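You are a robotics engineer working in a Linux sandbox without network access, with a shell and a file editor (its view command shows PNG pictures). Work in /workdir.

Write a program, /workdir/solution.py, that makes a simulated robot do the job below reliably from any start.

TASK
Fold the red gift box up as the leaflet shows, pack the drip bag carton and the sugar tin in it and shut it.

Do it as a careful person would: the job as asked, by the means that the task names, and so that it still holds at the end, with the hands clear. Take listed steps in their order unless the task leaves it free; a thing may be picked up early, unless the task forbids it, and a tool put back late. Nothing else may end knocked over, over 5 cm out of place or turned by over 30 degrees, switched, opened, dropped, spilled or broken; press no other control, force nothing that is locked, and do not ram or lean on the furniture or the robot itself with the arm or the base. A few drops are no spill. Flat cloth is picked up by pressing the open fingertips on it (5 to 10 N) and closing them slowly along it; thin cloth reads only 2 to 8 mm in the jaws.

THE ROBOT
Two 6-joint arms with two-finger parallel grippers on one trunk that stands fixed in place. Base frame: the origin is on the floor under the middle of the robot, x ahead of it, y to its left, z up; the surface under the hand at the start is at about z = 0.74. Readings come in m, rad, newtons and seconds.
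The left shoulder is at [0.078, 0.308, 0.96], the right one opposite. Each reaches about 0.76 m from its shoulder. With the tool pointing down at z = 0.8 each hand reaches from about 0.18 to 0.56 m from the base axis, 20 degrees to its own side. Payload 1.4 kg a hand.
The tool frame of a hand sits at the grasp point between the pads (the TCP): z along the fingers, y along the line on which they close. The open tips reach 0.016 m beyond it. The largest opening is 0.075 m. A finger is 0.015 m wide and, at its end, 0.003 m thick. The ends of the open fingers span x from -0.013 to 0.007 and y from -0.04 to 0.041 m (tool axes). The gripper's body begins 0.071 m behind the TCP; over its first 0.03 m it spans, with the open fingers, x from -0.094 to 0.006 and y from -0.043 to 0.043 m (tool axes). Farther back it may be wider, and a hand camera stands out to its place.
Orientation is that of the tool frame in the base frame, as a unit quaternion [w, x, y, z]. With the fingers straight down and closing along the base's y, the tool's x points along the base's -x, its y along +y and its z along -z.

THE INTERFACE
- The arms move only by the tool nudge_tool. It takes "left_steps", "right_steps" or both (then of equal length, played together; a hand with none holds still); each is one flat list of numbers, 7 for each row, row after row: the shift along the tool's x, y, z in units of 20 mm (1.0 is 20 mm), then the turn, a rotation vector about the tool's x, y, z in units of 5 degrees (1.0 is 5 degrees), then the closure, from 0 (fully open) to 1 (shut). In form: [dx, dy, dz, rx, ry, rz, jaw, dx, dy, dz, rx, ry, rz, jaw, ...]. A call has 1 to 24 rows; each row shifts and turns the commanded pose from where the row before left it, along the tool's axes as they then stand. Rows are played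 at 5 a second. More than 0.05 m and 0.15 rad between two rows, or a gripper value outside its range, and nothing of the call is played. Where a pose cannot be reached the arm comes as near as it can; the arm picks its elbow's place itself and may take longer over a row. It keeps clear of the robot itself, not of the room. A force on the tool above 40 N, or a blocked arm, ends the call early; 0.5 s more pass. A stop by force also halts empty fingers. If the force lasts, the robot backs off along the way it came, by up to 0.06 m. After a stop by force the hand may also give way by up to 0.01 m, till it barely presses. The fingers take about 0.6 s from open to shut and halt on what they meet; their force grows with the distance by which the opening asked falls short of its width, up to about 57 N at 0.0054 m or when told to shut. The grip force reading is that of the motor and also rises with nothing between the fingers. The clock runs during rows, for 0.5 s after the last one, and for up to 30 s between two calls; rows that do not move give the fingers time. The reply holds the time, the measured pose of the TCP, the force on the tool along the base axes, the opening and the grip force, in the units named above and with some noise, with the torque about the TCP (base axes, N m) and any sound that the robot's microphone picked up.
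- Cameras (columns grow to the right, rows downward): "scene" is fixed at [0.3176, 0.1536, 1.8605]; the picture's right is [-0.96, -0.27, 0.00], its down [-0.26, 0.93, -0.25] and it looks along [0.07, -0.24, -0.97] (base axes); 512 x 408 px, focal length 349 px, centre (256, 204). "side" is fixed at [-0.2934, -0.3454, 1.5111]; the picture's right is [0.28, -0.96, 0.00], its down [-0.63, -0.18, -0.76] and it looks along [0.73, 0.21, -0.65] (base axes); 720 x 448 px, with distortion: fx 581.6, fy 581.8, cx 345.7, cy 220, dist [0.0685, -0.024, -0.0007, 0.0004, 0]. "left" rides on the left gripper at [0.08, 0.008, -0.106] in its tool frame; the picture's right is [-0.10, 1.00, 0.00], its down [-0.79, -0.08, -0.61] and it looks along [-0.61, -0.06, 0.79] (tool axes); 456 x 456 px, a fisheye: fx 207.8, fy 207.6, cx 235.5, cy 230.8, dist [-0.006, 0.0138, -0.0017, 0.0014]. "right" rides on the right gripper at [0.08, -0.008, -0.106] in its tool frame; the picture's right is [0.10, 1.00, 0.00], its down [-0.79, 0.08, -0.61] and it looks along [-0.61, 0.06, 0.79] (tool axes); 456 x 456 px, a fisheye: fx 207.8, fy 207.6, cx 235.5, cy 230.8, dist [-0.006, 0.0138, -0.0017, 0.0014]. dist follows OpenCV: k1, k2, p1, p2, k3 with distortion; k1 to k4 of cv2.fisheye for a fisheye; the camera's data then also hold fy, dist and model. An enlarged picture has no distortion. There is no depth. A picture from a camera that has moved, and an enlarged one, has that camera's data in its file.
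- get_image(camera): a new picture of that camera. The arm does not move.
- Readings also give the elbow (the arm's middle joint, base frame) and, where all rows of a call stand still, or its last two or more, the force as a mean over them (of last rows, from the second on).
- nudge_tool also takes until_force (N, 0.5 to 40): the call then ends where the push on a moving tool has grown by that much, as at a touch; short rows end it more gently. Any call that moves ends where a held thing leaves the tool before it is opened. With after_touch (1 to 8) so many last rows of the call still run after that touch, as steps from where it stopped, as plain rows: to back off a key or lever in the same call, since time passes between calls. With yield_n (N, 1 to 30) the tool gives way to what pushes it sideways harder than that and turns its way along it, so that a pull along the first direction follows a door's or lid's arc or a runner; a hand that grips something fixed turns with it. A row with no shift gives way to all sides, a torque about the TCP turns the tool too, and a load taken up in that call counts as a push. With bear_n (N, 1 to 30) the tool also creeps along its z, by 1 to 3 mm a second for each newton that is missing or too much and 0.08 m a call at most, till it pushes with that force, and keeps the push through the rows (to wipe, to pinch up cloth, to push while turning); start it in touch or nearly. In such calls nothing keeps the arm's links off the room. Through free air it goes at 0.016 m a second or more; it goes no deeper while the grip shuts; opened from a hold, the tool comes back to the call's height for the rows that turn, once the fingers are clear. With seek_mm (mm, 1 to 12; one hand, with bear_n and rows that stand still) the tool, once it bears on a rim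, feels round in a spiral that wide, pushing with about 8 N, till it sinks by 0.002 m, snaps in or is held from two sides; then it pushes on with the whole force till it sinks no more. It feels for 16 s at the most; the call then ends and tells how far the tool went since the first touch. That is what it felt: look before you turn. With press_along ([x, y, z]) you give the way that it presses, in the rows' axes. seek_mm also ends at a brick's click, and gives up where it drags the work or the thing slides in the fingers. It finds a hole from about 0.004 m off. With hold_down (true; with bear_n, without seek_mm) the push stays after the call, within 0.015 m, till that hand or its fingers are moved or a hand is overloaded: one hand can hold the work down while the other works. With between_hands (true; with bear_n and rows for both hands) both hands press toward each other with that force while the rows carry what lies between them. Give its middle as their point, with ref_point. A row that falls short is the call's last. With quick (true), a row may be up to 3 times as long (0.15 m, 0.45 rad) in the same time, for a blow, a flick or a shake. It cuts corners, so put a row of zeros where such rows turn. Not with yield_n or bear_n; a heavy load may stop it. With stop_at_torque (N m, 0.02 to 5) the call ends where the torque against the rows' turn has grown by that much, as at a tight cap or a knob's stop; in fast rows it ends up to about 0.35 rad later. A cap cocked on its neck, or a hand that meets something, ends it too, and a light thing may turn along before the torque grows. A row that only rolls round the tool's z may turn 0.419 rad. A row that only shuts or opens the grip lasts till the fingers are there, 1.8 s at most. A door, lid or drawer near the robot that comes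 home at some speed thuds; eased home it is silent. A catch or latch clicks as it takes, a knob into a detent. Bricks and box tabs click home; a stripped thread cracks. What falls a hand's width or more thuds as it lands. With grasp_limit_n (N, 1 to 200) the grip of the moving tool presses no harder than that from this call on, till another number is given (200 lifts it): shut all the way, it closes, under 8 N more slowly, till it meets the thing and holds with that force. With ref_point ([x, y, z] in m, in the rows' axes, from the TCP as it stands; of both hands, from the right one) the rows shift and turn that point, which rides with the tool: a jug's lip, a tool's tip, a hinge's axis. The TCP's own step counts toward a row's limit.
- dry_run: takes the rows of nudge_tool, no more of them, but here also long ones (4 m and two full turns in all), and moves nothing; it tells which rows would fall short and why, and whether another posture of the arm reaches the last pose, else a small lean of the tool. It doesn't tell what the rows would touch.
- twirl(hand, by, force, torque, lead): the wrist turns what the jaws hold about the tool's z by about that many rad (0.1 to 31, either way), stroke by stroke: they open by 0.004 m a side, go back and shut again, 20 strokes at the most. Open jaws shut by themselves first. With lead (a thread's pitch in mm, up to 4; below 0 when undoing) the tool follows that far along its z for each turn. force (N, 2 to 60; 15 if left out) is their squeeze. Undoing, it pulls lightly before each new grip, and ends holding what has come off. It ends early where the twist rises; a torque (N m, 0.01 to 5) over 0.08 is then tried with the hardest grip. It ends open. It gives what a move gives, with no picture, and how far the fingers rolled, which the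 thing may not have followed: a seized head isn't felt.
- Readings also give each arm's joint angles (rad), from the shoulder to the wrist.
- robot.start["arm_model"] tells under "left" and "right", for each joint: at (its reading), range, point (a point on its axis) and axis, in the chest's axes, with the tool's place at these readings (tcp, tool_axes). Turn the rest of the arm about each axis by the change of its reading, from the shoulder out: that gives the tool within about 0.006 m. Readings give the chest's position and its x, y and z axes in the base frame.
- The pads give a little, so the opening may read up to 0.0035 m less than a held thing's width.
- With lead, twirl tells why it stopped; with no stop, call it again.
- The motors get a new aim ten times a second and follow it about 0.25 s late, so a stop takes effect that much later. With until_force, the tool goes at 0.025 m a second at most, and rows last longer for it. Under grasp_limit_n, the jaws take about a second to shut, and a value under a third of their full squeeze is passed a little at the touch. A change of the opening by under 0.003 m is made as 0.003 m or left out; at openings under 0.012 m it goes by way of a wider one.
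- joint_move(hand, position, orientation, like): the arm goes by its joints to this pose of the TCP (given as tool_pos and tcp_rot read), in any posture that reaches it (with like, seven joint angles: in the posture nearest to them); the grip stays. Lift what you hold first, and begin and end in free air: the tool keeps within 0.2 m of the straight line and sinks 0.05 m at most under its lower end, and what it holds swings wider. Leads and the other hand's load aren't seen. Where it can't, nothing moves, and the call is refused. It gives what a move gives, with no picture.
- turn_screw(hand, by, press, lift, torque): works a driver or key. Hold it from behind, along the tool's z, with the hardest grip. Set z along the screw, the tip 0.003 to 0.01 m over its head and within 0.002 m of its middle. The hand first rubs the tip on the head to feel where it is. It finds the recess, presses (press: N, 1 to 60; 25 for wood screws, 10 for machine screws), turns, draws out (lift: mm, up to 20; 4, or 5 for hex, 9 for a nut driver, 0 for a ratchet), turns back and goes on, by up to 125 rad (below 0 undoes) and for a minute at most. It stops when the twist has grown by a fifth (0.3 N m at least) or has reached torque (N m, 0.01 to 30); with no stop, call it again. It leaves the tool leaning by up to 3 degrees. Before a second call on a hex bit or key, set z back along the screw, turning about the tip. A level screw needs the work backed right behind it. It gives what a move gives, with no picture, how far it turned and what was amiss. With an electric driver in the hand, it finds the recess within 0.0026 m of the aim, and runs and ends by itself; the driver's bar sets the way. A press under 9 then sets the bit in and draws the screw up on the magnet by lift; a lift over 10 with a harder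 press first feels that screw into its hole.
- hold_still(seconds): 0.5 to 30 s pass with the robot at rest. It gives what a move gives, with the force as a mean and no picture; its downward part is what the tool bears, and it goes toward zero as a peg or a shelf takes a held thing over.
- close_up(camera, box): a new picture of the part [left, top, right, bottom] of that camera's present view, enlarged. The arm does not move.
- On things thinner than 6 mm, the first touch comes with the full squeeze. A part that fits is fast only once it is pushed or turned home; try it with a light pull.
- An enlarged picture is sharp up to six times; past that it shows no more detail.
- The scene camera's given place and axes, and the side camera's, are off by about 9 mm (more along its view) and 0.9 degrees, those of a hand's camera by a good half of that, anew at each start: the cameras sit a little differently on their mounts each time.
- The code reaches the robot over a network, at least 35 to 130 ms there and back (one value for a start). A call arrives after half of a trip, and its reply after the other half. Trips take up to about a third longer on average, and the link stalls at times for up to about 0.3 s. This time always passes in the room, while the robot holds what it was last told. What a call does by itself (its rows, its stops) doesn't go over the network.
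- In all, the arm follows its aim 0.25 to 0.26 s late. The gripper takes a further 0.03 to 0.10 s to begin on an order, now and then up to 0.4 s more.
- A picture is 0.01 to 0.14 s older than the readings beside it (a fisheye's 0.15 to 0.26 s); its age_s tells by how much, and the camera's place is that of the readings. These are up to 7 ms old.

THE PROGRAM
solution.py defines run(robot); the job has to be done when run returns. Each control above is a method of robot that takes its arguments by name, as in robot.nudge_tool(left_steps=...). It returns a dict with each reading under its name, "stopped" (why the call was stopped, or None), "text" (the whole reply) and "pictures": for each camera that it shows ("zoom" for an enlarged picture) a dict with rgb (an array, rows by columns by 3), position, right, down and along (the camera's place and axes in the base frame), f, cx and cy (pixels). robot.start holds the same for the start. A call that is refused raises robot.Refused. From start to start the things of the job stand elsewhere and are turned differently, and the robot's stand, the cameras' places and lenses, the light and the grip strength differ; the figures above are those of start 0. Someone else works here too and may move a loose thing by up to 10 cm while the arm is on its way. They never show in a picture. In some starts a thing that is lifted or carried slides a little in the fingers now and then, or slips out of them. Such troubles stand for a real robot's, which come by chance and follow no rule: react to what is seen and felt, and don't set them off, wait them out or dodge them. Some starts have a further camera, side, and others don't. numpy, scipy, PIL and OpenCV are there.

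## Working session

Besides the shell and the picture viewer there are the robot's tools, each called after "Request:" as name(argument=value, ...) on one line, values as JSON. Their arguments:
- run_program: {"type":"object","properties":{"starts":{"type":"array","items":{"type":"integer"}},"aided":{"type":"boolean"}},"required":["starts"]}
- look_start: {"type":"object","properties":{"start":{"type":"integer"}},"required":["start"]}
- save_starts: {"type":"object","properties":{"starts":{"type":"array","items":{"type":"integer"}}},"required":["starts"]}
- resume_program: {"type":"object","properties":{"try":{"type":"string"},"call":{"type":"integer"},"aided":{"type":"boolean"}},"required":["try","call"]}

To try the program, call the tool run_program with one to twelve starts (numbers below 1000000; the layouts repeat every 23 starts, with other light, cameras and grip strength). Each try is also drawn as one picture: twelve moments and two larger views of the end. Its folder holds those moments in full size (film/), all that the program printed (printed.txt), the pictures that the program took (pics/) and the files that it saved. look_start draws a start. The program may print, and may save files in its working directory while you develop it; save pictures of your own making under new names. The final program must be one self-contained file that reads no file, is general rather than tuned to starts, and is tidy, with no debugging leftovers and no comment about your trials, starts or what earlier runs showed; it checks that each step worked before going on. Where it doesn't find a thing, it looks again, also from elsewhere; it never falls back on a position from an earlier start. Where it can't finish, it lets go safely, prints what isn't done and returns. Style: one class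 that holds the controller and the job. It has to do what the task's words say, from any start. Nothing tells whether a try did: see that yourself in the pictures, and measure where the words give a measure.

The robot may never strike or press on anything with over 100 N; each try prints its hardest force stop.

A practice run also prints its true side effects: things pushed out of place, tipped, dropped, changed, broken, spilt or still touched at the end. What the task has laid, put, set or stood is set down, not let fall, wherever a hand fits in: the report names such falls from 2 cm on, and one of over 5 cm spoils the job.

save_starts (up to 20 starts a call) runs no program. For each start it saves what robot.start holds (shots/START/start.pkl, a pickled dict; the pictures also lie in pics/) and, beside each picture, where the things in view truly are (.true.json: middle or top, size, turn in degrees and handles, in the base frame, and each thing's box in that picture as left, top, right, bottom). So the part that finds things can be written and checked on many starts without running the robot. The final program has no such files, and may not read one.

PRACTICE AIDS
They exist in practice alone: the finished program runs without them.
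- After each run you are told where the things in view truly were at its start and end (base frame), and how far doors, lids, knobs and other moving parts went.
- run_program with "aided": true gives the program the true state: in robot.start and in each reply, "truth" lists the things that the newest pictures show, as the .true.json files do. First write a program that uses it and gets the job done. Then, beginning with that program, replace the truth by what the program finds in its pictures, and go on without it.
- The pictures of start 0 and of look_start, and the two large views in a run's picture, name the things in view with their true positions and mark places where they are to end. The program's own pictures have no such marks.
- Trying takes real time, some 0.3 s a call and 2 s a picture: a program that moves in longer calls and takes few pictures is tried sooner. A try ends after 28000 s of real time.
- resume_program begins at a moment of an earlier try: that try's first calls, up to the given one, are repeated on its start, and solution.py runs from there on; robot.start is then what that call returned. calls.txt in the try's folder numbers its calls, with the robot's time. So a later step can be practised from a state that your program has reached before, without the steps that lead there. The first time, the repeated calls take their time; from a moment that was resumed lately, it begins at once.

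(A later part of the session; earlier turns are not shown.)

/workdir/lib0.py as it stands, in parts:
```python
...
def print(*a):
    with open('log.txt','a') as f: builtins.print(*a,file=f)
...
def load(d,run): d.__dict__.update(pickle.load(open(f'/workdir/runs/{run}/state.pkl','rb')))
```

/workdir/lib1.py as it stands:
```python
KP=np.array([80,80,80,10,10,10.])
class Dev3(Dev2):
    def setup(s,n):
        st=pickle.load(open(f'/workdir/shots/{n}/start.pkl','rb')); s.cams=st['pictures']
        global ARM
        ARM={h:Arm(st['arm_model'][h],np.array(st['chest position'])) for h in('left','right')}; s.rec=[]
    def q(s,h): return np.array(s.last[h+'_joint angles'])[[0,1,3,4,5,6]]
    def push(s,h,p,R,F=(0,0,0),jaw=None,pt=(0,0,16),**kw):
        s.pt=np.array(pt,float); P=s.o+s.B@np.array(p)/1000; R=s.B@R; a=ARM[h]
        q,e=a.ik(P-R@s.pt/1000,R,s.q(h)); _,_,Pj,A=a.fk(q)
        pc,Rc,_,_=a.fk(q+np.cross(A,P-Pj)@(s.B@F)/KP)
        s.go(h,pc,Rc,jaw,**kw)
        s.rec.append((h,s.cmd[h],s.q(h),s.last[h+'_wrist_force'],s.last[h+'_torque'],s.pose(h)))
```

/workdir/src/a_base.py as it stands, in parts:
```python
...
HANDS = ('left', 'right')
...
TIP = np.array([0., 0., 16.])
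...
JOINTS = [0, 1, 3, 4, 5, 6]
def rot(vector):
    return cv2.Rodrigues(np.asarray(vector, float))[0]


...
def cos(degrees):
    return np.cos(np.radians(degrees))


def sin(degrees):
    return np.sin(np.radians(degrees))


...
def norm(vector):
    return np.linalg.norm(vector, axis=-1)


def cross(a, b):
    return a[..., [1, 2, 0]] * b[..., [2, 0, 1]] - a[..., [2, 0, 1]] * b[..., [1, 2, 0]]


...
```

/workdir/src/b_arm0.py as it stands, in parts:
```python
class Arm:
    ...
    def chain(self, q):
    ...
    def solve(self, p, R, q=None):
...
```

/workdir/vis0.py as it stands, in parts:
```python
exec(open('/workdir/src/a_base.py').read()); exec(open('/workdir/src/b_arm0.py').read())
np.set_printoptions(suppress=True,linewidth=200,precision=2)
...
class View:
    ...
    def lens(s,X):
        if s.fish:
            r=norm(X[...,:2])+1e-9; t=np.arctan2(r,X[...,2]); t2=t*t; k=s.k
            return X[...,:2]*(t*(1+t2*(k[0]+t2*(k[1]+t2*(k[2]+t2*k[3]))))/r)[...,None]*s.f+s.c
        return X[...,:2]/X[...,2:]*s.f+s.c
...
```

```bash
cd /workdir && cat > t4.py <<'E'
exec(open('vis0.py').read())
import pickle,sys
D=pickle.load(open('calfit.pkl','rb'))
def grav(a,q):
    p,R,P,A=a.chain(q); 
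    C=[(P[1]+P[2])/2,(P[2]+P[3])/2,P[4],P[5],p+R@[-30,0,-100]]; M=[1.5,1.,.45,.4,.75]
    T=np.array([sum(np.cross(C[k]-P[j],[0,0,-9.81*M[k]]) for k in range(max(j-1,0),5)) for j in range(6)])/1000
    return (T*A).sum(1),T
for sn,(am,ch,res) in D.items():
  for h in HANDS:
    a=Arm(am[h],np.array(ch)); L=[r for r in res if r['h']==h and r['e']<.45 and len(r['m'][0])>80]
    for r in L:
        r['v']=v=View(r['pic']); Rr=Rotation.from_quat(np.roll(r['quat'],-1)).as_matrix(); r['g'],r['T']=grav(a,r['q']); r['mp']=Rr.T@(v.p-r['p']); r['mR']=Rr.T@v.R
    mp=np.mean([r['mp'] for r in L],0); mR=Rotation.from_matrix([r['mR'] for r in L]).mean().as_matrix()
    for r in L: r['q']=a.solve(r['p'],r['v'].R@mR.T,r['q'])[0]
    def cam(r,x):
        q=r['q']+(x[:6]+x[[18,18,18,19,19,19]]*r['g']+x[20]*np.sign(r['cmd']-r['frm'])*np.exp(-(r['g']/.1)**2)+x[21]*np.tanh(r['g']/.1)+x[22:28]*np.sin(r['q']-[0,.8,1.3,1.1,1.57,0])+x[28:34]*(np.cos(r['q']-[0,.8,1.3,1.1,1.57,0])-1))*np.pi/180
        p,R,P,A=a.chain(q)
        for j in range(5,-1,-1):
            if j: 
                u=np.cross(A[j],A[j-1]) if j in(1,4,5) else P[j]-P[j-1]; u=u/norm(u)
            else: u=np.array([1.,0,0])
            W=rot(np.radians(u*x[34+j]+np.cross(A[j],u)*x[40+j]+x[46+j]*r['T'][j])); p=P[j]+W@(p-P[j]); R=W@R
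        return p+R@(mp+x[6:9]),R@rot(np.radians(x[9:12]))@mR
    def f(x):
        o=[]
        for r in L:
            p,R=cam(r,x); P,u,n=[k[::4] for k in r['m']]; v=r['v']
            U=v.lens((P@r['B'].T+r['c']+x[12:15]-p)@R)
            o.append(((U-u)*n).sum(1))
        return np.concatenate(o)
    base=np.zeros(52); base[:15]=np.r_[[3]*6,[5]*3,[1]*3,.5,.5,.5]; base[18:22]=[.1,.5,.2,.2]; base[[34,40]]=1
    for name,add in(('base',{}),('shift',{12:5,13:5,14:5}),('twist',{i:1 for i in range(34,46)}),('ecc',{i:2 for i in range(22,34)}),('bend',{i:.5 for i in range(46,52)})):
        sg=base.copy()
        for k in add: sg[k]=add[k]
        I=np.nonzero(sg)[0]
        def g(y):
            x=np.zeros(52); x[I]=y; return np.r_[f(x),y/sg[I]*.5]
        s=least_squares(g,np.zeros(len(I)),loss='soft_l1',max_nfev=20); x=np.zeros(52); x[I]=s.x
        E=[]
        for r in L:
            p,R=cam(r,x); t=mR.T@(TIP-mp); E.append(p+R@t-(r['pc']+r['Rc']@t+x[12:15]))
        print(sn,h[0],name,'px %.2f'%np.mean(abs(s.fun)),np.std(E,0),'off',x[:6],'fl',x[18:22],x[[34,40]],x[list(add)])
E
python t4.py 2>/dev/null
```

```text
1 l base px 0.37 [0.37 0.43 0.49] off [-0.41  0.4   0.32 -1.13 -2.46 -0.86] fl [ 0.04  0.15 -0.1   0.16] [0.06 1.36] []
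1 l shift px 0.37 [0.38 0.43 0.49] off [-0.4   0.33  0.33 -1.1  -2.46 -0.85] fl [ 0.04  0.14 -0.1   0.16] [0.05 1.36] [-1.46 -3.43  1.21]
1 l twist px 0.35 [0.28 0.43 0.45] off [-1.88  0.26  0.44 -0.73 -1.05 -0.89] fl [ 0.04  0.2  -0.1   0.13] [0.14 1.34] [ 0.14 -0.3  -0.2  -0.09  0.23  0.04  1.34 -1.3   0.16  0.08  0.55  1.63]
1 l ecc px 0.35 [0.34 0.44 0.5 ] off [-0.37  0.1   0.09 -1.1  -2.43 -0.83] fl [ 0.06 -0.04 -0.1   0.19] [0.12 1.3 ] [ 0.1  -0.16 -0.03 -0.12 -0.04  0.11  0.4  -0.3   0.05 -0.22 -0.04  0.09]
1 l bend px 0.36 [0.35 0.45 0.48] off [-0.39  0.28  0.39 -1.2  -2.46 -0.84] fl [-0.11  0.13 -0.1   0.17] [0.1 1.3] [-0.05  0.2   0.16  0.2   0.18 -1.84]
1 r base px 0.36 [0.35 0.32 0.41] off [-0.3  -0.08  0.39  1.19 -0.54 -0.81] fl [ 0.04  0.2  -0.08  0.13] [ 0.04 -0.77] []
1 r shift px 0.35 [0.36 0.32 0.4 ] off [-0.3  -0.23  0.41  1.25 -0.54 -0.81] fl [ 0.04  0.17 -0.08  0.13] [ 0.02 -0.76] [-8.3  -1.5   1.52]
1 r twist px 0.35 [0.35 0.32 0.39] off [-0.63 -0.14  0.51  1.44 -0.25 -0.72] fl [ 0.04  0.17 -0.08  0.11] [-0.06 -0.74] [-0.06  0.13 -0.05 -0.03 -0.13  0.17 -0.74 -0.34 -0.02  0.05  0.46  0.38]
1 r ecc px 0.33 [0.32 0.29 0.4 ] off [-0.08  0.33 -0.05  1.32 -0.53 -0.78] fl [ 0.03  0.19 -0.08  0.11] [-0.04 -0.66] [-0.39 -0.17 -0.09 -0.24  0.02  0.14 -0.03  0.99 -0.63  0.63  0.04  0.08]
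1 r bend px 0.35 [0.33 0.35 0.41] off [-0.29 -0.17  0.57  0.75 -0.55 -0.82] fl [-0.15  0.14 -0.08  0.11] [-0.09 -0.57] [-0.21  0.4   0.18  0.35 -0.62 -0.38]
21 l base px 0.35 [0.32 0.7  0.39] off [ 0.69  0.36 -0.58  0.19  2.01 -4.17] fl [ 0.03  0.2  -0.08  0.13] [-0.14  0.66] []
21 l shift px 0.35 [0.31 0.71 0.39] off [ 0.68  0.27 -0.6   0.27  2.01 -4.18] fl [ 0.03  0.19 -0.08  0.12] [-0.13  0.65] [0.7  5.05 2.52]
21 l twist px 0.34 [0.31 0.67 0.44] off [-0.44  0.33 -0.51  0.78  1.93 -4.17] fl [ 0.03  0.22 -0.08  0.1 ] [-0.15  0.61] [-0.15 -0.51 -0.34 -0.18  0.11 -0.09  0.61 -0.87  0.07  0.11  0.62 -0.02]
21 l ecc px 0.34 [0.31 0.68 0.42] off [ 0.57  0.9  -0.21  0.11  1.93 -4.22] fl [-0.01  0.43 -0.08  0.08] [-0.15  0.75] [ 0.39  0.28 -0.02  0.01 -0.16  0.02  0.63  0.05  0.17  0.2  -0.12 -0.14]
21 l bend px 0.35 [0.31 0.71 0.4 ] off [ 0.68  0.25 -0.41  0.08  2.01 -4.18] fl [-0.1   0.55 -0.08  0.11] [-0.08  0.61] [-0.06  0.19  0.11 -0.26 -0.16 -0.05]
21 r base px 0.37 [0.4  0.59 0.38] off [ 0.26  0.49 -0.39 -0.51  0.44 -1.  ] fl [ 0.05  0.24 -0.09  0.12] [ 0.15 -1.39] []
21 r shift px 0.37 [0.39 0.61 0.37] off [ 0.26  0.43 -0.43 -0.45  0.44 -1.  ] fl [ 0.05  0.23 -0.09  0.12] [ 0.16 -1.4 ] [0.78 0.01 2.57]
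21 r twist px 0.36 [0.46 0.53 0.4 ] off [-0.48  0.68 -0.39  0.04  0.93 -0.95] fl [ 0.04  0.24 -0.09  0.12] [ 0.11 -1.43] [ 0.11  0.02  0.06  0.11 -0.03  0.15 -1.43 -0.68 -0.09 -0.02  0.77  0.46]
21 r ecc px 0.36 [0.37 0.48 0.32] off [ 0.41  1.04  0.16 -0.82  0.47 -0.99] fl [-0.01  0.45 -0.09  0.1 ] [ 0.09 -1.2 ] [-0.29  0.02 -0.22  0.1   0.08  0.09 -0.16  0.78 -0.17  0.16 -0.19 -0.02]
21 r bend px 0.36 [0.39 0.57 0.36] off [ 0.29  0.58 -0.24 -0.98  0.47 -1.  ] fl [-0.15  0.11 -0.09  0.09] [ 0.07 -1.26] [-0.21  0.4   0.19  0.38 -0.61  0.19]
11 l base px 0.68 [1.12 0.99 0.76] off [ 0.49  4.18 -2.36  4.55  2.58  0.19] fl [ 0.    0.73 -0.09  0.18] [-1.2   2.45] []
11 l shift px 0.67 [1.12 0.98 0.76] off [ 0.5   4.12 -2.34  4.56  2.58  0.2 ] fl [ 0.    0.72 -0.09  0.18] [-1.21  2.44] [-12.68  -0.89   0.53]
11 l twist px 0.64 [1.04 0.91 0.8 ] off [ 0.44  4.05 -2.37  5.71  2.1   0.23] fl [ 0.01  0.84 -0.1   0.16] [-1.17  2.41] [-1.17 -0.54 -0.47 -0.23  0.13 -0.03  2.41  0.54  0.43  0.21  1.3  -0.32]
11 l ecc px 0.57 [0.88 0.75 0.76] off [ 0.51  3.21 -1.28  3.89  2.46  0.1 ] fl [-0.01  0.5  -0.09  0.16] [-0.73  1.83] [ 0.17 -0.54 -0.86 -0.78  0.24  0.04  1.13 -1.15 -0.97  1.12 -1.09  0.15]
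11 l bend px 0.62 [0.94 0.8  0.57] off [ 0.5   4.58 -1.91  2.41  2.69  0.13] fl [-0.82  2.   -0.09  0.12] [-0.62  1.69] [-0.72  1.5   0.84 -0.47 -2.63  0.37]
11 r base px 0.45 [0.44 0.5  0.51] off [ 0.72  0.96  0.09  1.73  1.1  -0.6 ] fl [ 0.03  0.25 -0.11  0.1 ] [ 0.18 -1.68] []
11 r shift px 0.44 [0.46 0.51 0.51] off [ 0.73  0.84  0.08  1.8   1.11 -0.59] fl [ 0.03  0.24 -0.11  0.1 ] [ 0.19 -1.68] [-10.75   1.25   5.04]
11 r twist px 0.44 [0.41 0.44 0.5 ] off [-0.    0.95  0.22  1.95  1.38 -0.54] fl [ 0.02  0.26 -0.11  0.08] [ 0.06 -1.62] [ 0.06  0.09 -0.01 -0.01 -0.09  0.28 -1.62 -0.72 -0.01  0.04  0.61  0.32]
11 r ecc px 0.43 [0.44 0.43 0.47] off [ 0.86  1.44  0.12  1.59  1.05 -0.56] fl [-0.    0.61 -0.12  0.08] [ 0.01 -1.49] [-0.21  0.13  0.02  0.31  0.17  0.14  0.01  0.85 -0.5   0.5  -0.27  0.01]
11 r bend px 0.44 [0.44 0.54 0.51] off [ 0.71  0.73  0.28  1.39  1.15 -0.62] fl [-0.18  0.25 -0.11  0.08] [ 0.07 -1.55] [-0.13  0.35  0.19  0.3  -0.54 -0.38]
```

```bash
cd /workdir && python - <<'E'
s=open('t4.py').read()
s=s.replace("np.zeros(52)","np.zeros(80)").replace("p=P[j]+W@(p-P[j]); R=W@R","p=P[j]+W@(p-P[j])+u*x[52+j]+np.cross(A[j],u)*x[58+j]+A[j]*x[64+j]; R=W@R")
s=s.replace("            o.append(((U-u)","            U=U-v.c; U=U*(1+x[70:72]/100+x[74]/100*(U*U).sum(1)[:,None]/200**2)+v.c+x[72:74]\n            o.append(((U-u)")
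s=s.replace("        return p+R@(mp","        p=p+x[75]*(p-r['p'])\n        return p+R@(mp")
a=s.index("(('base',{})"); b=s.index(":\n        sg=base.copy()")
s=s[:a]+"(('links',{i:5 for i in range(52,70)}),('lens',{i:2 for i in range(70,75)}),('lam',{75:1}))"+s[b:]
s=s.replace("for sn,(am,ch,res) in D.items():","for sn,(am,ch,res) in list(D.items())[::2]:")
open('t5.py','w').write(s)
E
python t5.py 2>/dev/null
```

```text
1 l links px 0.35 [0.33 0.46 0.44] off [-0.42  0.36  0.07 -0.91 -2.58 -0.83] fl [ 0.03  0.07 -0.1   0.15] [0.27 1.17] [ 1.72  0.44 -0.16 -0.78  1.45  0.94 -1.88 -1.16  0.18  0.6  -0.1   0.28  1.1   0.11  0.1   0.11 -0.3   3.18]
1 l lens px 0.37 [0.5  0.64 0.52] off [-0.42  0.47  0.27 -1.12 -2.45 -0.82] fl [ 0.04  0.16 -0.1   0.16] [0.04 1.41] [ 0.1   0.1   0.46  0.79 -0.05]
1 l lam px 0.37 [0.36 0.43 0.47] off [-0.42  0.34  0.37 -1.18 -2.52 -0.85] fl [ 0.04  0.15 -0.1   0.16] [0.09 1.39] [-0.05]
1 r links px 0.34 [0.32 0.33 0.37] off [-0.29  0.05  0.28  1.17 -0.6  -0.79] fl [ 0.03  0.09 -0.08  0.13] [-0.14 -0.56] [ 9.47 -1.67 -0.48 -0.81 -1.44 -0.29  2.73  1.22 -0.14 -0.56  0.12 -0.13 -1.16 -0.12 -0.12 -0.12  0.13 -0.68]
1 r lens px 0.35 [0.42 0.35 0.4 ] off [-0.3  -0.08  0.34  1.22 -0.55 -0.78] fl [ 0.04  0.23 -0.08  0.14] [ 0.09 -0.83] [ 0.16  0.28 -0.38  0.37  0.06]
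1 r lam px 0.36 [0.33 0.33 0.41] off [-0.29 -0.03  0.32  1.2  -0.52 -0.8 ] fl [ 0.04  0.17 -0.08  0.13] [ 0.03 -0.72] [0.07]
11 l links px 0.60 [0.85 0.76 0.71] off [ 0.47  3.16 -1.45  4.07  2.39  0.19] fl [-0.03  0.43 -0.09  0.14] [-0.26  1.43] [17.01  5.62 -2.61 -2.61  4.81  0.46  6.72 -2.06  2.63 -3.16 -0.87  0.15  1.8   0.87  0.85  0.86 -0.15 -4.39]
11 l lens px 0.66 [1.5  1.52 0.84] off [ 0.48  4.2  -2.44  4.63  2.62  0.33] fl [ 0.01  0.77 -0.09  0.18] [-1.25  2.53] [ 0.29  0.52  1.77  1.9  -0.06]
11 l lam px 0.69 [1.06 0.89 0.84] off [ 0.46  4.19 -2.36  4.51  2.56 -0.16] fl [-0.    0.74 -0.09  0.1 ] [-1.1   2.32] [0.12]
11 r links px 0.43 [0.44 0.52 0.42] off [ 0.72  0.61  0.2   1.56  1.1  -0.6 ] fl [ 0.04  0.18 -0.11  0.1 ] [ 0.05 -1.5 ] [11.36 -2.96 -0.36  1.45 -0.7   0.06 -0.21  2.27  0.25 -0.82  0.12  0.03 -2.06 -0.12 -0.11 -0.11 -0.03  2.55]
11 r lens px 0.44 [0.84 0.42 0.66] off [ 0.72  0.7   0.06  1.82  1.11 -0.53] fl [ 0.03  0.27 -0.12  0.11] [ 0.14 -1.64] [ 0.3   0.4  -0.73 -1.03 -0.06]
11 r lam px 0.45 [0.42 0.5  0.54] off [ 0.68  1.12  0.03  1.64  1.11 -0.62] fl [ 0.02  0.22 -0.11  0.1 ] [ 0.17 -1.6 ] [0.08]
```

```bash
cd /workdir
cat > t5.py <<'E'
exec(open('vis0.py').read())
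import pickle,sys
def grav(a,q):
    p,R,P,A=a.chain(q); 
    C=[(P[1]+P[2])/2,(P[2]+P[3])/2,P[4],P[5],p+R@[-30,0,-100]]; M=[1.5,1.,.45,.4,.75]
    return np.array([sum(np.cross(C[k]-P[j],[0,0,-9.81*M[k]])@A[j] for k in range(max(j-1,0),5)) for j in range(6)])/1000
for sn in(1,21,11):
  st,log,zooms=pickle.load(open(f'runs/017_start{sn}/cal.pkl','rb'))
  for h in HANDS:
    a=Arm(st['arm_model'][h],np.array(st['chest position'])); L=[l for l in log if l['hand']==h]
    E=np.array([np.array(l[h+'_joint angles'])[JOINTS]-l['cmd'] for l in L])*1000; D=np.array([l['cmd']-l['from'] for l in L]); G=np.array([grav(a,l['cmd']) for l in L])
    s=f'{sn} {h[0]} '
    for j in range(6):
        m=abs(D[:,j])>.03; A=np.c_[np.sign(D[m,j]),G[m,j]*(j in(1,2,3)),np.ones(m.sum())]; x=np.linalg.lstsq(A,E[m,j],rcond=None)[0]
        s+='| f%5.1f g%5.1f m%5.1f r%4.1f '%(x[0],x[1],(A[:,1:]@x[1:]).mean(),np.std(A@x-E[m,j]))
    print(s)
    if sn==21 and h=='left': print(np.c_[E,D*1000][:14].round().astype(int))
E
python t5.py
```

```text
1 l | f -2.3 g  0.0 m -0.7 r 2.6 | f -5.4 g -0.2 m  0.5 r 3.6 | f -0.9 g  0.1 m  2.9 r 6.6 | f -2.5 g  3.5 m -1.8 r 5.1 | f -3.2 g  0.0 m -0.7 r 2.7 | f -2.6 g  0.0 m -1.1 r 3.2 
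1 r | f -0.9 g  0.0 m -0.3 r 2.6 | f -6.9 g  0.2 m  0.7 r 3.6 | f -2.9 g -6.2 m  1.2 r 6.6 | f -3.5 g -0.8 m -1.5 r 5.3 | f -2.4 g  0.0 m -0.4 r 2.1 | f -2.0 g  0.0 m  0.3 r 3.2 
21 l | f -2.0 g  0.0 m  0.7 r 1.4 | f -6.5 g  0.1 m -1.0 r 4.6 | f -1.0 g  1.6 m -1.0 r 7.6 | f -3.2 g -3.5 m  4.2 r 5.4 | f -3.7 g  0.0 m -1.2 r 2.0 | f -3.8 g  0.0 m -1.5 r 2.6 
[[    3     5    -6     8    10     5 -1236   -75   143   -67    -9 -1235]
 [   -2    -4     0     2     2    -7   615   447   292  -909  -261  1748]
 [   -1    -6     9    -6    -5     2   658   363  -793   476   636 -2519]
 [    2     7    -9    13     3    -8  -406  -229   427   -54  -670  1052]
 [   -3     3    -3     6    -6     4   485  -434   578  -883   294  -377]
 [    2   -10     8    -4    -3    -8   -45   298  -424   239   313  1442]
 [   -3    -5    -7     7    -6    -3    50    50    50    50    50    50]
 [    0     9     1     3     0     0   -50   -50   -50   -50   -50   -50]
 [    1     1    11    -7     3     0   -50   -50   -50   -50   -50   -50]
 [   -2    -9    -3     3    -5    -5    50    50    50    50    50    50]
 [    1     4     5    -3     2     6  -113    -7  -140   201  -284  -784]
 [    2     3    -7     6     4     0  -543   -45   274   363  -614   519]
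 [   -2    -3    -1     0    -3    -2   759   407  -958   526   932   630]
 [    2    14   -16    17     5    -6  -581  -378   778  -359  -695     6]]
21 r | f -2.1 g  0.0 m -1.1 r 1.7 | f -5.8 g -0.0 m  1.1 r 3.5 | f -3.3 g -4.9 m -3.0 r 4.5 | f -3.5 g  0.1 m  2.6 r 3.4 | f -3.1 g  0.0 m -0.3 r 2.3 | f -3.2 g  0.0 m -2.0 r 2.2 
11 l | f -2.0 g  0.0 m -0.8 r 1.4 | f -5.8 g  0.1 m  1.5 r 3.8 | f -1.9 g -0.3 m -2.8 r 5.1 | f -3.1 g  0.2 m  3.3 r 4.3 | f -4.0 g  0.0 m -1.4 r 2.8 | f -3.6 g  0.0 m -0.3 r 3.1 
11 r | f -2.4 g  0.0 m  1.8 r 1.6 | f -5.6 g -0.4 m  0.9 r 2.7 | f -2.9 g  5.1 m  0.8 r 5.7 | f -1.9 g  4.9 m -0.6 r 5.3 | f -3.4 g  0.0 m -0.2 r 2.1 | f -3.4 g  0.0 m  2.0 r 2.4 
```

```bash
cd /workdir && mkdir -p old && mv t2.py t3.py t4.py t5.py lib0.py lib1.py fake.py old/ && cp src/a_base.py src/b_arm0.py old/ && sed -i "s#/workdir/src/#/workdir/old/#g" vis0.py && mv vis0.py old/ && rm src/*.py
cat > src/a_base.py <<'E'
"""Folds a roll-end gift box from its flat blank, packs two things in it and shuts it.

Lengths are in mm, forces in N and angles in degrees; only joint angles are in rad.
The box frame lies in the middle of the box's floor: X to its right, Y toward the lid, Z up.
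"""
from types import SimpleNamespace

import cv2
import numpy as np
from scipy.optimize import least_squares
from scipy.spatial.transform import Rotation

UP = np.array([0., 0., 1.])
NONE = np.zeros(3)


# ---------------------------------------------------------------- geometry

def rot(vector):
    return cv2.Rodrigues(np.asarray(vector, float))[0]


def rotvec(matrix):
    return cv2.Rodrigues(matrix)[0].ravel()


def rx(degrees):
    return rot([np.radians(degrees), 0, 0])


def ry(degrees):
    return rot([0, np.radians(degrees), 0])


def rz(degrees):
    return rot([0, 0, np.radians(degrees)])


def cos(degrees):
    return np.cos(np.radians(degrees))


def sin(degrees):
    return np.sin(np.radians(degrees))


def wrap(degrees, period=360):
    return (degrees + period / 2) % period - period / 2


def azimuth(vector):
    return np.degrees(np.arctan2(vector[1], vector[0]))


def norm(vector):
    return np.linalg.norm(vector, axis=-1)


def unit(vector):
    return vector / (norm(vector)[..., None] + 1e-12)


def dot(a, b):
    return (a * b).sum(-1)


def cross(a, b):
    return a[..., [1, 2, 0]] * b[..., [2, 0, 1]] - a[..., [2, 0, 1]] * b[..., [1, 2, 0]]


def from_axes(*axes):
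    return Rotation.from_matrix(np.array(axes).T).as_matrix()


def tool(camera, toward=0., lean=0.):
    """Fingers down, with the hand's camera at one azimuth and the hand leaning toward another."""
    return rz(toward) @ ry(lean) @ rz(camera + 180 - toward) @ np.diag([-1., 1., -1.])
E
cat > src/b_arm.py <<'E'


# ---------------------------------------------------------------- arms

TIP = np.array([0., 0., 16.])
WIDE = 75.
JOINTS = [0, 1, 3, 4, 5, 6]
STIFFNESS = np.array([80e3, 80e3, 80e3, 10e3, 10e3, 10e3])      # N mm per rad
FRICTION = np.array([.004, .007, .007, .006, .005, .005])        # rad by which a joint trails
FLEX = np.radians([.04, .04, .04, .2, .2, .2]) / 1000            # rad per N mm, past the motor
PLAY = np.radians(.12)
LINK_WEIGHTS = np.array([14.7, 9.8, 4.4, 3.9, 7.4])
# Spread of what is calibrated: joint zeros, tilt and shift of the stand, turn and shift of the camera.
ERROR_SPREAD = np.r_[np.radians([.7, 1, 1, 2, 2, 2, .5, 1.5]), 5, 4, 3, np.radians([.5, .5, .5]), 6, 6, 6]


def chain(arm, q):
    """The fingertips' pose and the joints' places and axes, by the maker's model."""
    R, t = np.eye(3), NONE
    points, axes = np.zeros((6, 3)), np.zeros((6, 3))
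    for i in range(6):
        points[i], axes[i] = R @ arm.points[i] + t, R @ arm.axes[i]
        R = R @ rot(arm.axes[i] * (q[i] - arm.zero[i]))
        t = points[i] - R @ arm.points[i]
    return R @ arm.tip + t, R @ arm.turn, points, axes


def solve(arm, p, R, q=None):
    """Link angles that bring the fingertips to a pose, and by how much they miss it."""
    tilt = rot([*arm.errors[6:8], 0])
    p, R = arm.points[0] + tilt.T @ (p - arm.points[0] - arm.errors[8:11]), tilt.T @ R
    low, high = arm.low + arm.errors[:6] + .03, arm.high + arm.errors[:6] - .03
    if q is None:
        q = np.array([np.radians(azimuth(p - arm.points[0])) * arm.axes[0, 2], .7, 1.3, 1.1, 1.57, 0.])
        _, now, _, axes = chain(arm, q)
        q[5] = np.clip(rotvec(R @ now.T) @ axes[5], low[5], high[5])
    for _ in range(30):
        at, now, points, axes = chain(arm, q)
        miss = np.r_[p - at, 200 * rotvec(R @ now.T)]
        if norm(miss) < .05:
            break
        J = np.r_[cross(axes, at - points).T, 200 * axes.T]
        step = np.linalg.solve(J.T @ J + 10 * np.eye(6), J.T @ miss)
        q = np.clip(q + step * min(1, .4 / abs(step).max()), low, high)
    return q, norm(miss)


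def levers(arm, q):
    p, _, points, axes = chain(arm, q)
    return cross(axes, p - points)


def slack(arm, q, lag, force=NONE):
    """How far the links stand off their motors, by weight, play and the fingertips' push."""
    p, R, points, axes = chain(arm, q)
    centres = np.array([points[1:3].mean(0), points[2:4].mean(0), points[4], points[5], p + R @ [-30, 0, -116]])
    torque = np.triu(cross(centres[None] - points[:, None], axes[:, None])[..., 2], -1) @ LINK_WEIGHTS
    torque -= cross(axes, p - points) @ force
    return FLEX * torque + PLAY * np.tanh(torque / 100 - 1.5 * lag / FRICTION * (np.arange(6) == 0))


def true_pose(arm, q, errors):
    p, R = chain(arm, q + errors[:6])[:2]
    tilt = rot([*errors[6:8], 0])
    return arm.points[0] + errors[8:11] + tilt @ (p - arm.points[0]), tilt @ R


def camera_pose(arm, q, errors):
    p, R = true_pose(arm, q, errors)
    return p + R @ (arm.camera[0] + errors[14:17]), R @ rot(errors[11:14]) @ arm.camera[1]
E
cat > src/c_box.py <<'E'


# ---------------------------------------------------------------- the box

def lay_out_blank():
    """For each panel: its parent, the point of its crease nearest the middle, and its outline."""
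    def mirrored(half):
        return half + [(-x, y) for x, y in half[::-1]]

    ear = [(90, 57.2), (136, 57.2), (140, 61.2), (140, 95), (115, 109), (90, 111)]
    wing = [(82.3, 116), (90, 117), (99, 121), (107, 127), (115, 135), (124, 147), (131.8, 160), (131.8, 193.5),
            (82.3, 211)]
    panels = {
        'floor': (None, (0, 0), mirrored([(93.2, -54), (93.2, 54)])),
        'front': ('floor', (0, -54), mirrored([(90.4, -54), (90.4, -112.6), (11, -112.6), (9, -106), (3.5, -102)])),
        'back': ('floor', (0, 54), mirrored([(90.4, 54), (90.4, 113)])),
        'lid': ('back', (0, 113), mirrored([(82.4, 113), (82.4, 217.7)])),
        'tuck': ('lid', (0, 217.7), mirrored([(77.3, 217.7), (77.3, 248), (75.7, 256.3), (71, 263.3), (64, 268),
                                              (56, 269.6)]))}
    for sign, side in ((-1, 'left'), (1, 'right')):
        for name, parent, crease, outline in (
                ('front ear', 'front', 90, [(x, -y) for x, y in ear]),
                ('back ear', 'back', 90, ear),
                ('wing', 'lid', 82.3, wing),
                ('outer', 'floor', 93.2, [(93.2, -55), (152.6, -55.2), (152.6, 55.2), (93.2, 55)]),
                ('top', f'{side} outer', 152.3, [(152.3, -51.2), (159, -51), (159, 51), (152.3, 51.2)]),
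                ('inner', f'{side} top', 159, [(159, -51), (216.2, -48.2), (216.2, 48.2), (159, 51)])):
            panels[f'{side} {name}'] = (parent, (sign * crease, 0), [(sign * x, y) for x, y in outline])
    return {name: SimpleNamespace(parent=parent, crease=np.array([*crease, 0.]), out=unit(np.array([*crease, 0.])),
                                  outline=np.array(outline, np.float32))
            for name, (parent, crease, outline) in panels.items()}


def sample_outline(outline, spacing=4):
    """Points along a polygon and the outward normal at each."""
    points, normals = [], []
    sense = np.sign(cv2.contourArea(outline, True))
    for a, b in zip(outline, np.roll(outline, -1, 0)):
        count = max(1, int(norm(b - a) / spacing))
        for i in range(count):
            points.append([*(a + (b - a) * (i + .5) / count), 0])
            normals.append(sense * unit(np.array([b[1] - a[1], a[0] - b[0], 0.])))
    return np.array(points), np.array(normals)


def carries(upper, name):
    return name is not None and (name == upper or carries(upper, PANELS[name].parent))


HALF = 1.5      # half the card's thickness
PANELS = lay_out_blank()
RIMS = {name: sample_outline(panel.outline) for name, panel in PANELS.items()}
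OWNER = np.concatenate([[i] * len(RIMS[name][0]) for i, name in enumerate(PANELS)])
CARRIED = {upper: np.array([carries(upper, name) for name in PANELS])[OWNER] for upper in PANELS}


def frames(box):
    """For each panel, the turn and shift that take it from the flat blank to where it is."""
    placed = {'floor': (rz(box['yaw']), np.array([box['x'], box['y'], box['z']]))}
    for name, panel in list(PANELS.items())[1:]:
        R, t = placed[panel.parent]
        folded = R @ rot(cross(panel.out, UP) * np.radians(box[name]))
        placed[name] = folded, t + (R - folded) @ panel.crease
    return placed


def rims(placed):
    """Points along the edges of all panels, with the outward and the face normal at each."""
    parts = [(RIMS[name][0] @ R.T + t, RIMS[name][1] @ R.T, np.tile(R[:, 2], (len(RIMS[name][0]), 1)))
             for name, (R, t) in placed.items()]
    return [np.concatenate(part) for part in zip(*parts)]


def motion(placed, key, points, index):
    """How these rim points move for a unit change in one figure of the box."""
    if key in ('x', 'y', 'z'):
        return np.tile(np.eye(3)['xyz'.index(key)], (len(points), 1))
    if key == 'yaw':
        return np.radians(cross(UP, points - placed['floor'][1]))
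    (R, t), panel = placed[key], PANELS[key]
    return np.radians(cross(R @ cross(panel.out, UP), points - R @ panel.crease - t)) * CARRIED[key][index, None]
E
cat > src/d_see.py <<'E'


# ---------------------------------------------------------------- pictures

def redness(colours):
    return (colours[..., 0] - colours[..., 1]) / (colours[..., 0] + 10)


def is_warm(colours):
    return colours[..., 0] - colours[..., 2] > .2 * colours[..., 0] + 8


def make_view(picture):
    image = cv2.GaussianBlur(np.asarray(picture['rgb'], np.float32), (0, 0), .7)
    warm = redness(image[is_warm(image)])
    card, table = warm[warm > .41], warm[warm <= .41]
    return SimpleNamespace(
        image=image, p=np.array(picture['position']) * 1000,
        R=from_axes(picture['right'], picture['down'], picture['along']),
        focus=np.array([picture['f'], picture.get('fy', picture['f'])]),
        centre=np.array([picture['cx'], picture['cy']]) - .5,
        fisheye=np.r_[np.array(picture['dist'])[::-1], 1] if picture.get('model') == 'fisheye' else None,
        limit=(np.median(card) + np.median(table)) / 2 if min(len(card), len(table)) > 200 else .41)


def through_lens(view, local):
    if view.fisheye is None:
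        return local[..., :2] / np.maximum(local[..., 2:], 1) * view.focus + view.centre
    radius = norm(local[..., :2]) + 1e-9
    angle = np.arctan2(radius, local[..., 2])
    return local[..., :2] * (angle * np.polyval(view.fisheye, angle ** 2) / radius)[..., None] * view.focus + view.centre


def project(view, points):
    return through_lens(view, (points - view.p) @ view.R)


def pick(image, pixels):
    pixels = np.clip(pixels, -9, 9999).astype(np.float32)
    return cv2.remap(image, pixels[..., 0], pixels[..., 1], cv2.INTER_LINEAR)


def silhouette(view, points, faces):
    mask = np.zeros(view.image.shape[:2], np.uint8)
    for side in (-HALF, 0, HALF):
        pixels = np.round(np.clip(project(view, points + side * faces), -999, 1999) * 8).astype(np.int32)
        for outline in np.split(pixels, np.nonzero(np.diff(OWNER))[0] + 1):
            cv2.fillPoly(mask, [outline], 1, shift=3)
    return mask


def find_outline(view, placed, reach):
    """Where the card's outline lies in a view, within so many pixels of where the model has it.

    Gives the rim points found, how many pixels each lies farther out, and the pixels for each mm moved.
    """
    points, outward, faces = rims(placed)
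    mask = silhouette(view, points, faces)
    pixels = project(view, points)
    slopes = np.stack([project(view, points + step) - pixels for step in np.eye(3) / 10], -1) * 10
    normals = unit(dot(slopes, cross(outward, faces)[:, None]))[:, ::-1] * [1, -1]
    normals *= np.sign(dot(dot(slopes, outward[:, None]), normals))[:, None]
    gains = (slopes * normals[..., None]).sum(1)
    points = points + HALF * np.sign(dot(gains, faces))[:, None] * faces
    pixels = project(view, points)
    index = np.nonzero(~pick(mask, pixels[:, None] + normals[:, None] * np.arange(2, 6)[:, None]).any(1))[0]
    if not len(index):
        return index, points[index], np.zeros(0), gains[index]

    steps = np.arange(-reach - 4, reach + 4.1, .5)
    colours = pick(view.image, pixels[index, None] + normals[index, None] * steps[:, None])
    red = redness(colours)
    ground = (red < view.limit) & (is_warm(colours) | (colours[..., 0] > 120))
    mean = np.full((1, 8), 1 / 8, np.float32)
    within = cv2.filter2D(np.clip((red - view.limit) / .08, -1, 1).astype(np.float32), -1, mean, anchor=(7, 0))
    beyond = cv2.filter2D(ground.astype(np.float32) * 2 - 1, -1, mean, anchor=(0, 0))
    best = (within + beyond - .4 * abs(steps) / (reach + 1))[:, 8:-8].argmax(1) + 8
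    rows = np.arange(len(index))
    across = colours[rows[:, None], best[:, None] + np.arange(-7, 8)]
    across = across - across[:, -2:].mean(1, keepdims=True)
    card = across[:, :2].mean(1, keepdims=True)
    share = np.clip(dot(across, card) / (dot(card, card) + 1e-6), 0, 1)
    good = (within[rows, best] > .5) & (beyond[rows, best] > .5)
    index = index[good]
    return index, points[index], (steps[best] + (share.sum(1) - 7.5) / 2)[good], gains[index]


def fit_box(box, spread, views, reaches=(12, 8, 5, 3, 2)):
    """Fits the figures named in spread, and the cameras within their own spread, to the card's outline.

    Gives the box and the doubt left in each figure. The views are corrected in place.
    """
    box, keys = dict(box), list(spread)
    prior = np.concatenate([[spread[key] for key in keys]] + [view.spread for view in views]) ** -2.
    total = np.zeros(len(prior))
    for reach in reaches:
        placed, rows, misses = frames(box), [], []
        for n, view in enumerate(views):
            index, points, miss, gains = find_outline(view, placed, reach)
            row = np.zeros((len(index), len(prior)))
            for i, key in enumerate(keys):
                row[:, i] = dot(gains, motion(placed, key, points, index))
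            row[:, len(keys) + 6 * n:][:, :6] = -np.c_[gains, cross(points - view.p, gains)]
            view.support = (abs(miss) < 1).sum()
            rows.append(row)
            misses.append(miss)
        J, miss = np.concatenate(rows), np.concatenate(misses)
        step = np.zeros(len(prior))
        for scale in np.geomspace(reach, reach / 4, 5):
            weights = 1 / (1 + ((miss - J @ step) / scale) ** 2) ** 2 / (1 + 2 * scale) ** 2
            information = (J.T * weights) @ J + np.diag(prior)
            step = np.linalg.solve(information, J.T @ (weights * miss) - prior * total)
        total += step
        for key, change in zip(keys, step):
            box[key] += change
        for view, change in zip(views, step[len(keys):].reshape(-1, 6)):
            view.p, view.R = view.p + change[:3], rot(change[3:]) @ view.R
    return box, np.linalg.inv(information)


def camera_spread(shift, turn):
    return np.repeat([shift, np.radians(turn)], 3)


def table_grid(z, cell):
    x, y = np.meshgrid(np.arange(0., 960, cell), np.arange(-680., 680, cell))
    return np.stack([x, y, np.full_like(x, z)], -1)


def search_blank(view, z, cell=4):
    """The place and turn of the flat blank that fit a view best, and how well, from 0 to 1."""
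    grid = table_grid(z, cell)
    colours = pick(view.image, project(view, grid))
    evidence = np.where(redness(colours) > view.limit, 1, -1. * is_warm(colours)).astype(np.float32)
    best, size = (0, 0, 0, 0), 320 // cell
    for yaw in range(-180, 180, 3):
        shape = np.zeros((2 * size + 1,) * 2, np.float32)
        for panel in PANELS.values():
            cv2.fillPoly(shape, [np.round(panel.outline @ rz(yaw)[:2, :2].T / cell + size).astype(np.int32)], 1)
        kernel = 2 * shape - cv2.dilate(shape, np.ones((9, 9)))
        _, score, _, (i, j) = cv2.minMaxLoc(cv2.filter2D(evidence, -1, kernel, borderType=cv2.BORDER_CONSTANT))
        best = max(best, (score / abs(kernel).sum(), *grid[j, i, :2], yaw))
    return best
E
cat > t.py <<'E'
import glob
for f in sorted(glob.glob('src/[a-d]*.py')): exec(open(f).read())
import pickle,json,time
np.set_printoptions(suppress=True,linewidth=200,precision=1)
for sn in range(23):
    st=pickle.load(open(f'shots/{sn}/start.pkl','rb'))
    T={t['name']:t for f in glob.glob(f'shots/{sn}/pics/*.true.json') for t in json.load(open(f))['things']}; b=T['red gift box']
    v=make_view(st['pictures']['scene']); t=time.time(); s,x,y,yaw=search_blank(v,742)
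    box=dict({k:0. for k in PANELS},x=x,y=y,z=742,yaw=yaw); v.spread=camera_spread(.1,.01)
    box,C=fit_box(box,dict(x=20,y=20,yaw=10,z=10),[v],(5,3,2))
    print(sn,'%.2f'%s,np.array(b['centre'][:2])*1000,b['yaw'],np.array([box['x'],box['y'],box['z'],wrap(box['yaw']-b['yaw'])])-np.r_[b['centre'],0]*1000,v.support,'%.1fs'%(time.time()-t),v.p,*[(np.array(T[k]['centre'][:2])*1000).tolist()+[T[k]['yaw']] for k in('drip bag carton','sugar tin','leaflet') if k in T])
E
python t.py
```

```text
0 0.93 [478. -76.] -97.0 [ 4.4  8.7 10.8 -0.7] 336 0.5s [ 317.6  153.6 1860.5] [609.0, 228.0, 20.0] [293.0, -398.0, -60.0] [640.0, -488.0, -119.0]
1 0.94 [446.  -7.] -59.0 [-15.4  -0.8   0.4   1.1] 359 0.5s [ 255.5   41.8 1862.7] [507.0, 315.0, -146.0] [461.0, -354.0, -160.0]
2 0.86 [315.   4.] -73.0 [ -3.7 -10.4  -4.7   0.6] 294 0.5s [ 129.4 -178.4 1836.6] [353.0, 331.0, -40.0] [501.0, -225.0, -54.0]
3 0.91 [420.  67.] -150.0 [ 6.1 -7.   3.9 -1. ] 314 0.5s [ 109.8  271.1 1862.3] [504.0, 302.0, -64.0] [289.0, -351.0, 56.0]
4 0.83 [344.  77.] -51.0 [  9.6 -11.9  19.6  -0.5] 262 0.5s [ 252.1   61.  1773.1] [375.0, 367.0, -17.0] [500.0, -230.0, -4.0]
5 0.86 [436. -41.] -61.0 [  6.   -1.2 -12.1  -0.3] 361 0.5s [ 444.6 -459.5 1780.1] [412.0, 249.0, -156.0] [654.0, -212.0, 38.0]
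6 0.87 [525. -54.] 65.0 [  0.6 -12.7 -18.9  -1.4] 365 0.5s [ 331.9 -401.2 1807.8] [443.0, 302.0, 60.0] [522.0, -341.0, 30.0]
7 0.89 [482. -34.] -168.0 [ 6.7 17.9  8.3 -0.1] 315 0.5s [ 150.6  180.7 1887.5] [461.0, 220.0, -179.0] [384.0, -451.0, -155.0]
8 0.88 [482. -76.] 70.0 [-3.6 -4.7 -4.9  0.2] 327 0.5s [ 341.4 -429.5 1764.6] [408.0, 232.0, -128.0] [644.0, -370.0, 164.0]
9 0.88 [378.  34.] -80.0 [  8.9 -12.2 -13.9   0.4] 323 0.5s [ 242.5 -296.3 1809.1] [294.0, 412.0, 19.0] [476.0, -268.0, 172.0]
10 0.69 [391.  75.] -155.0 [ 6.6 -6.9 -8.  -1.8] 255 0.5s [ 227.7 -149.4 1833. ] [296.0, 278.0, -76.0] [333.0, -326.0, 20.0]
11 0.59 [494.  10.] 45.0 [-0.4  6.   2.9 -0.1] 205 0.5s [ 200.6  251.  1797. ] [363.0, 360.0, 77.0] [417.0, -281.0, -50.0]
12 0.93 [455. -39.] -60.0 [ -1.  -14.7 -10.5   0.7] 355 0.5s [  66.  -297.6 1788. ] [406.0, 241.0, 102.0] [349.0, -364.0, 79.0]
13 0.62 [446. -37.] -130.0 [-0.6 -5.8  5.4 -0.6] 277 0.5s [ 111.5 -157.5 1845.8] [416.0, 281.0, 88.0] [420.0, -396.0, 155.0]
14 0.89 [ 492. -134.] -117.0 [ -6.7 -10.6   1.4   0.3] 314 0.5s [ 372.8   57.1 1884.8] [565.0, 169.0, 153.0] [391.0, -475.0, -38.0]
15 0.83 [315. -66.] -125.0 [ -2.4 -19.   22.9  -0.3] 284 0.5s [ 655.8 -222.1 1776.4] [386.0, 316.0, 177.0] [406.0, -397.0, -25.0]
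16 0.95 [468.  72.] -87.0 [ 6.9 18.5 16.   0.5] 356 0.5s [ 604.1 -132.5 1854.7] [386.0, 417.0, -130.0] [488.0, -264.0, 111.0]
17 0.87 [453.  34.] -119.0 [-26.1  -9.3   3.6   0.6] 324 0.5s [  83.7 -340.  2151.4] [445.0, 295.0, -78.0] [560.0, -330.0, 86.0]
18 0.63 [377.  14.] -37.0 [-2.1  0.2 10.5 -0.2] 200 0.5s [ 155.2  -56.1 1855.4] [378.0, 374.0, 43.0] [557.0, -220.0, 47.0]
19 0.80 [ 477. -127.] -102.0 [-1.6 37.6 -5.1  0.4] 277 0.5s [ 353.5  -20.2 1879.6] [622.0, 164.0, 149.0] [400.0, -504.0, 148.0]
20 0.90 [402. -38.] -139.0 [ 2.  -2.6 20.1  0.9] 311 0.5s [ 616.1 -197.3 1741. ] [358.0, 250.0, 63.0] [383.0, -338.0, 166.0]
21 0.67 [458. -28.] -107.0 [ 9.  -3.9 17.5 -0.5] 278 0.5s [ 127.9 -201.2 2177.8] [478.0, 310.0, 95.0] [367.0, -343.0, -140.0]
22 0.85 [458.  75.] -86.0 [-11.1 -26.8 -10.7  -0.7] 345 0.5s [ 410.6   48.2 1884. ] [508.0, 422.0, -132.0] [518.0, -292.0, 41.0]
```

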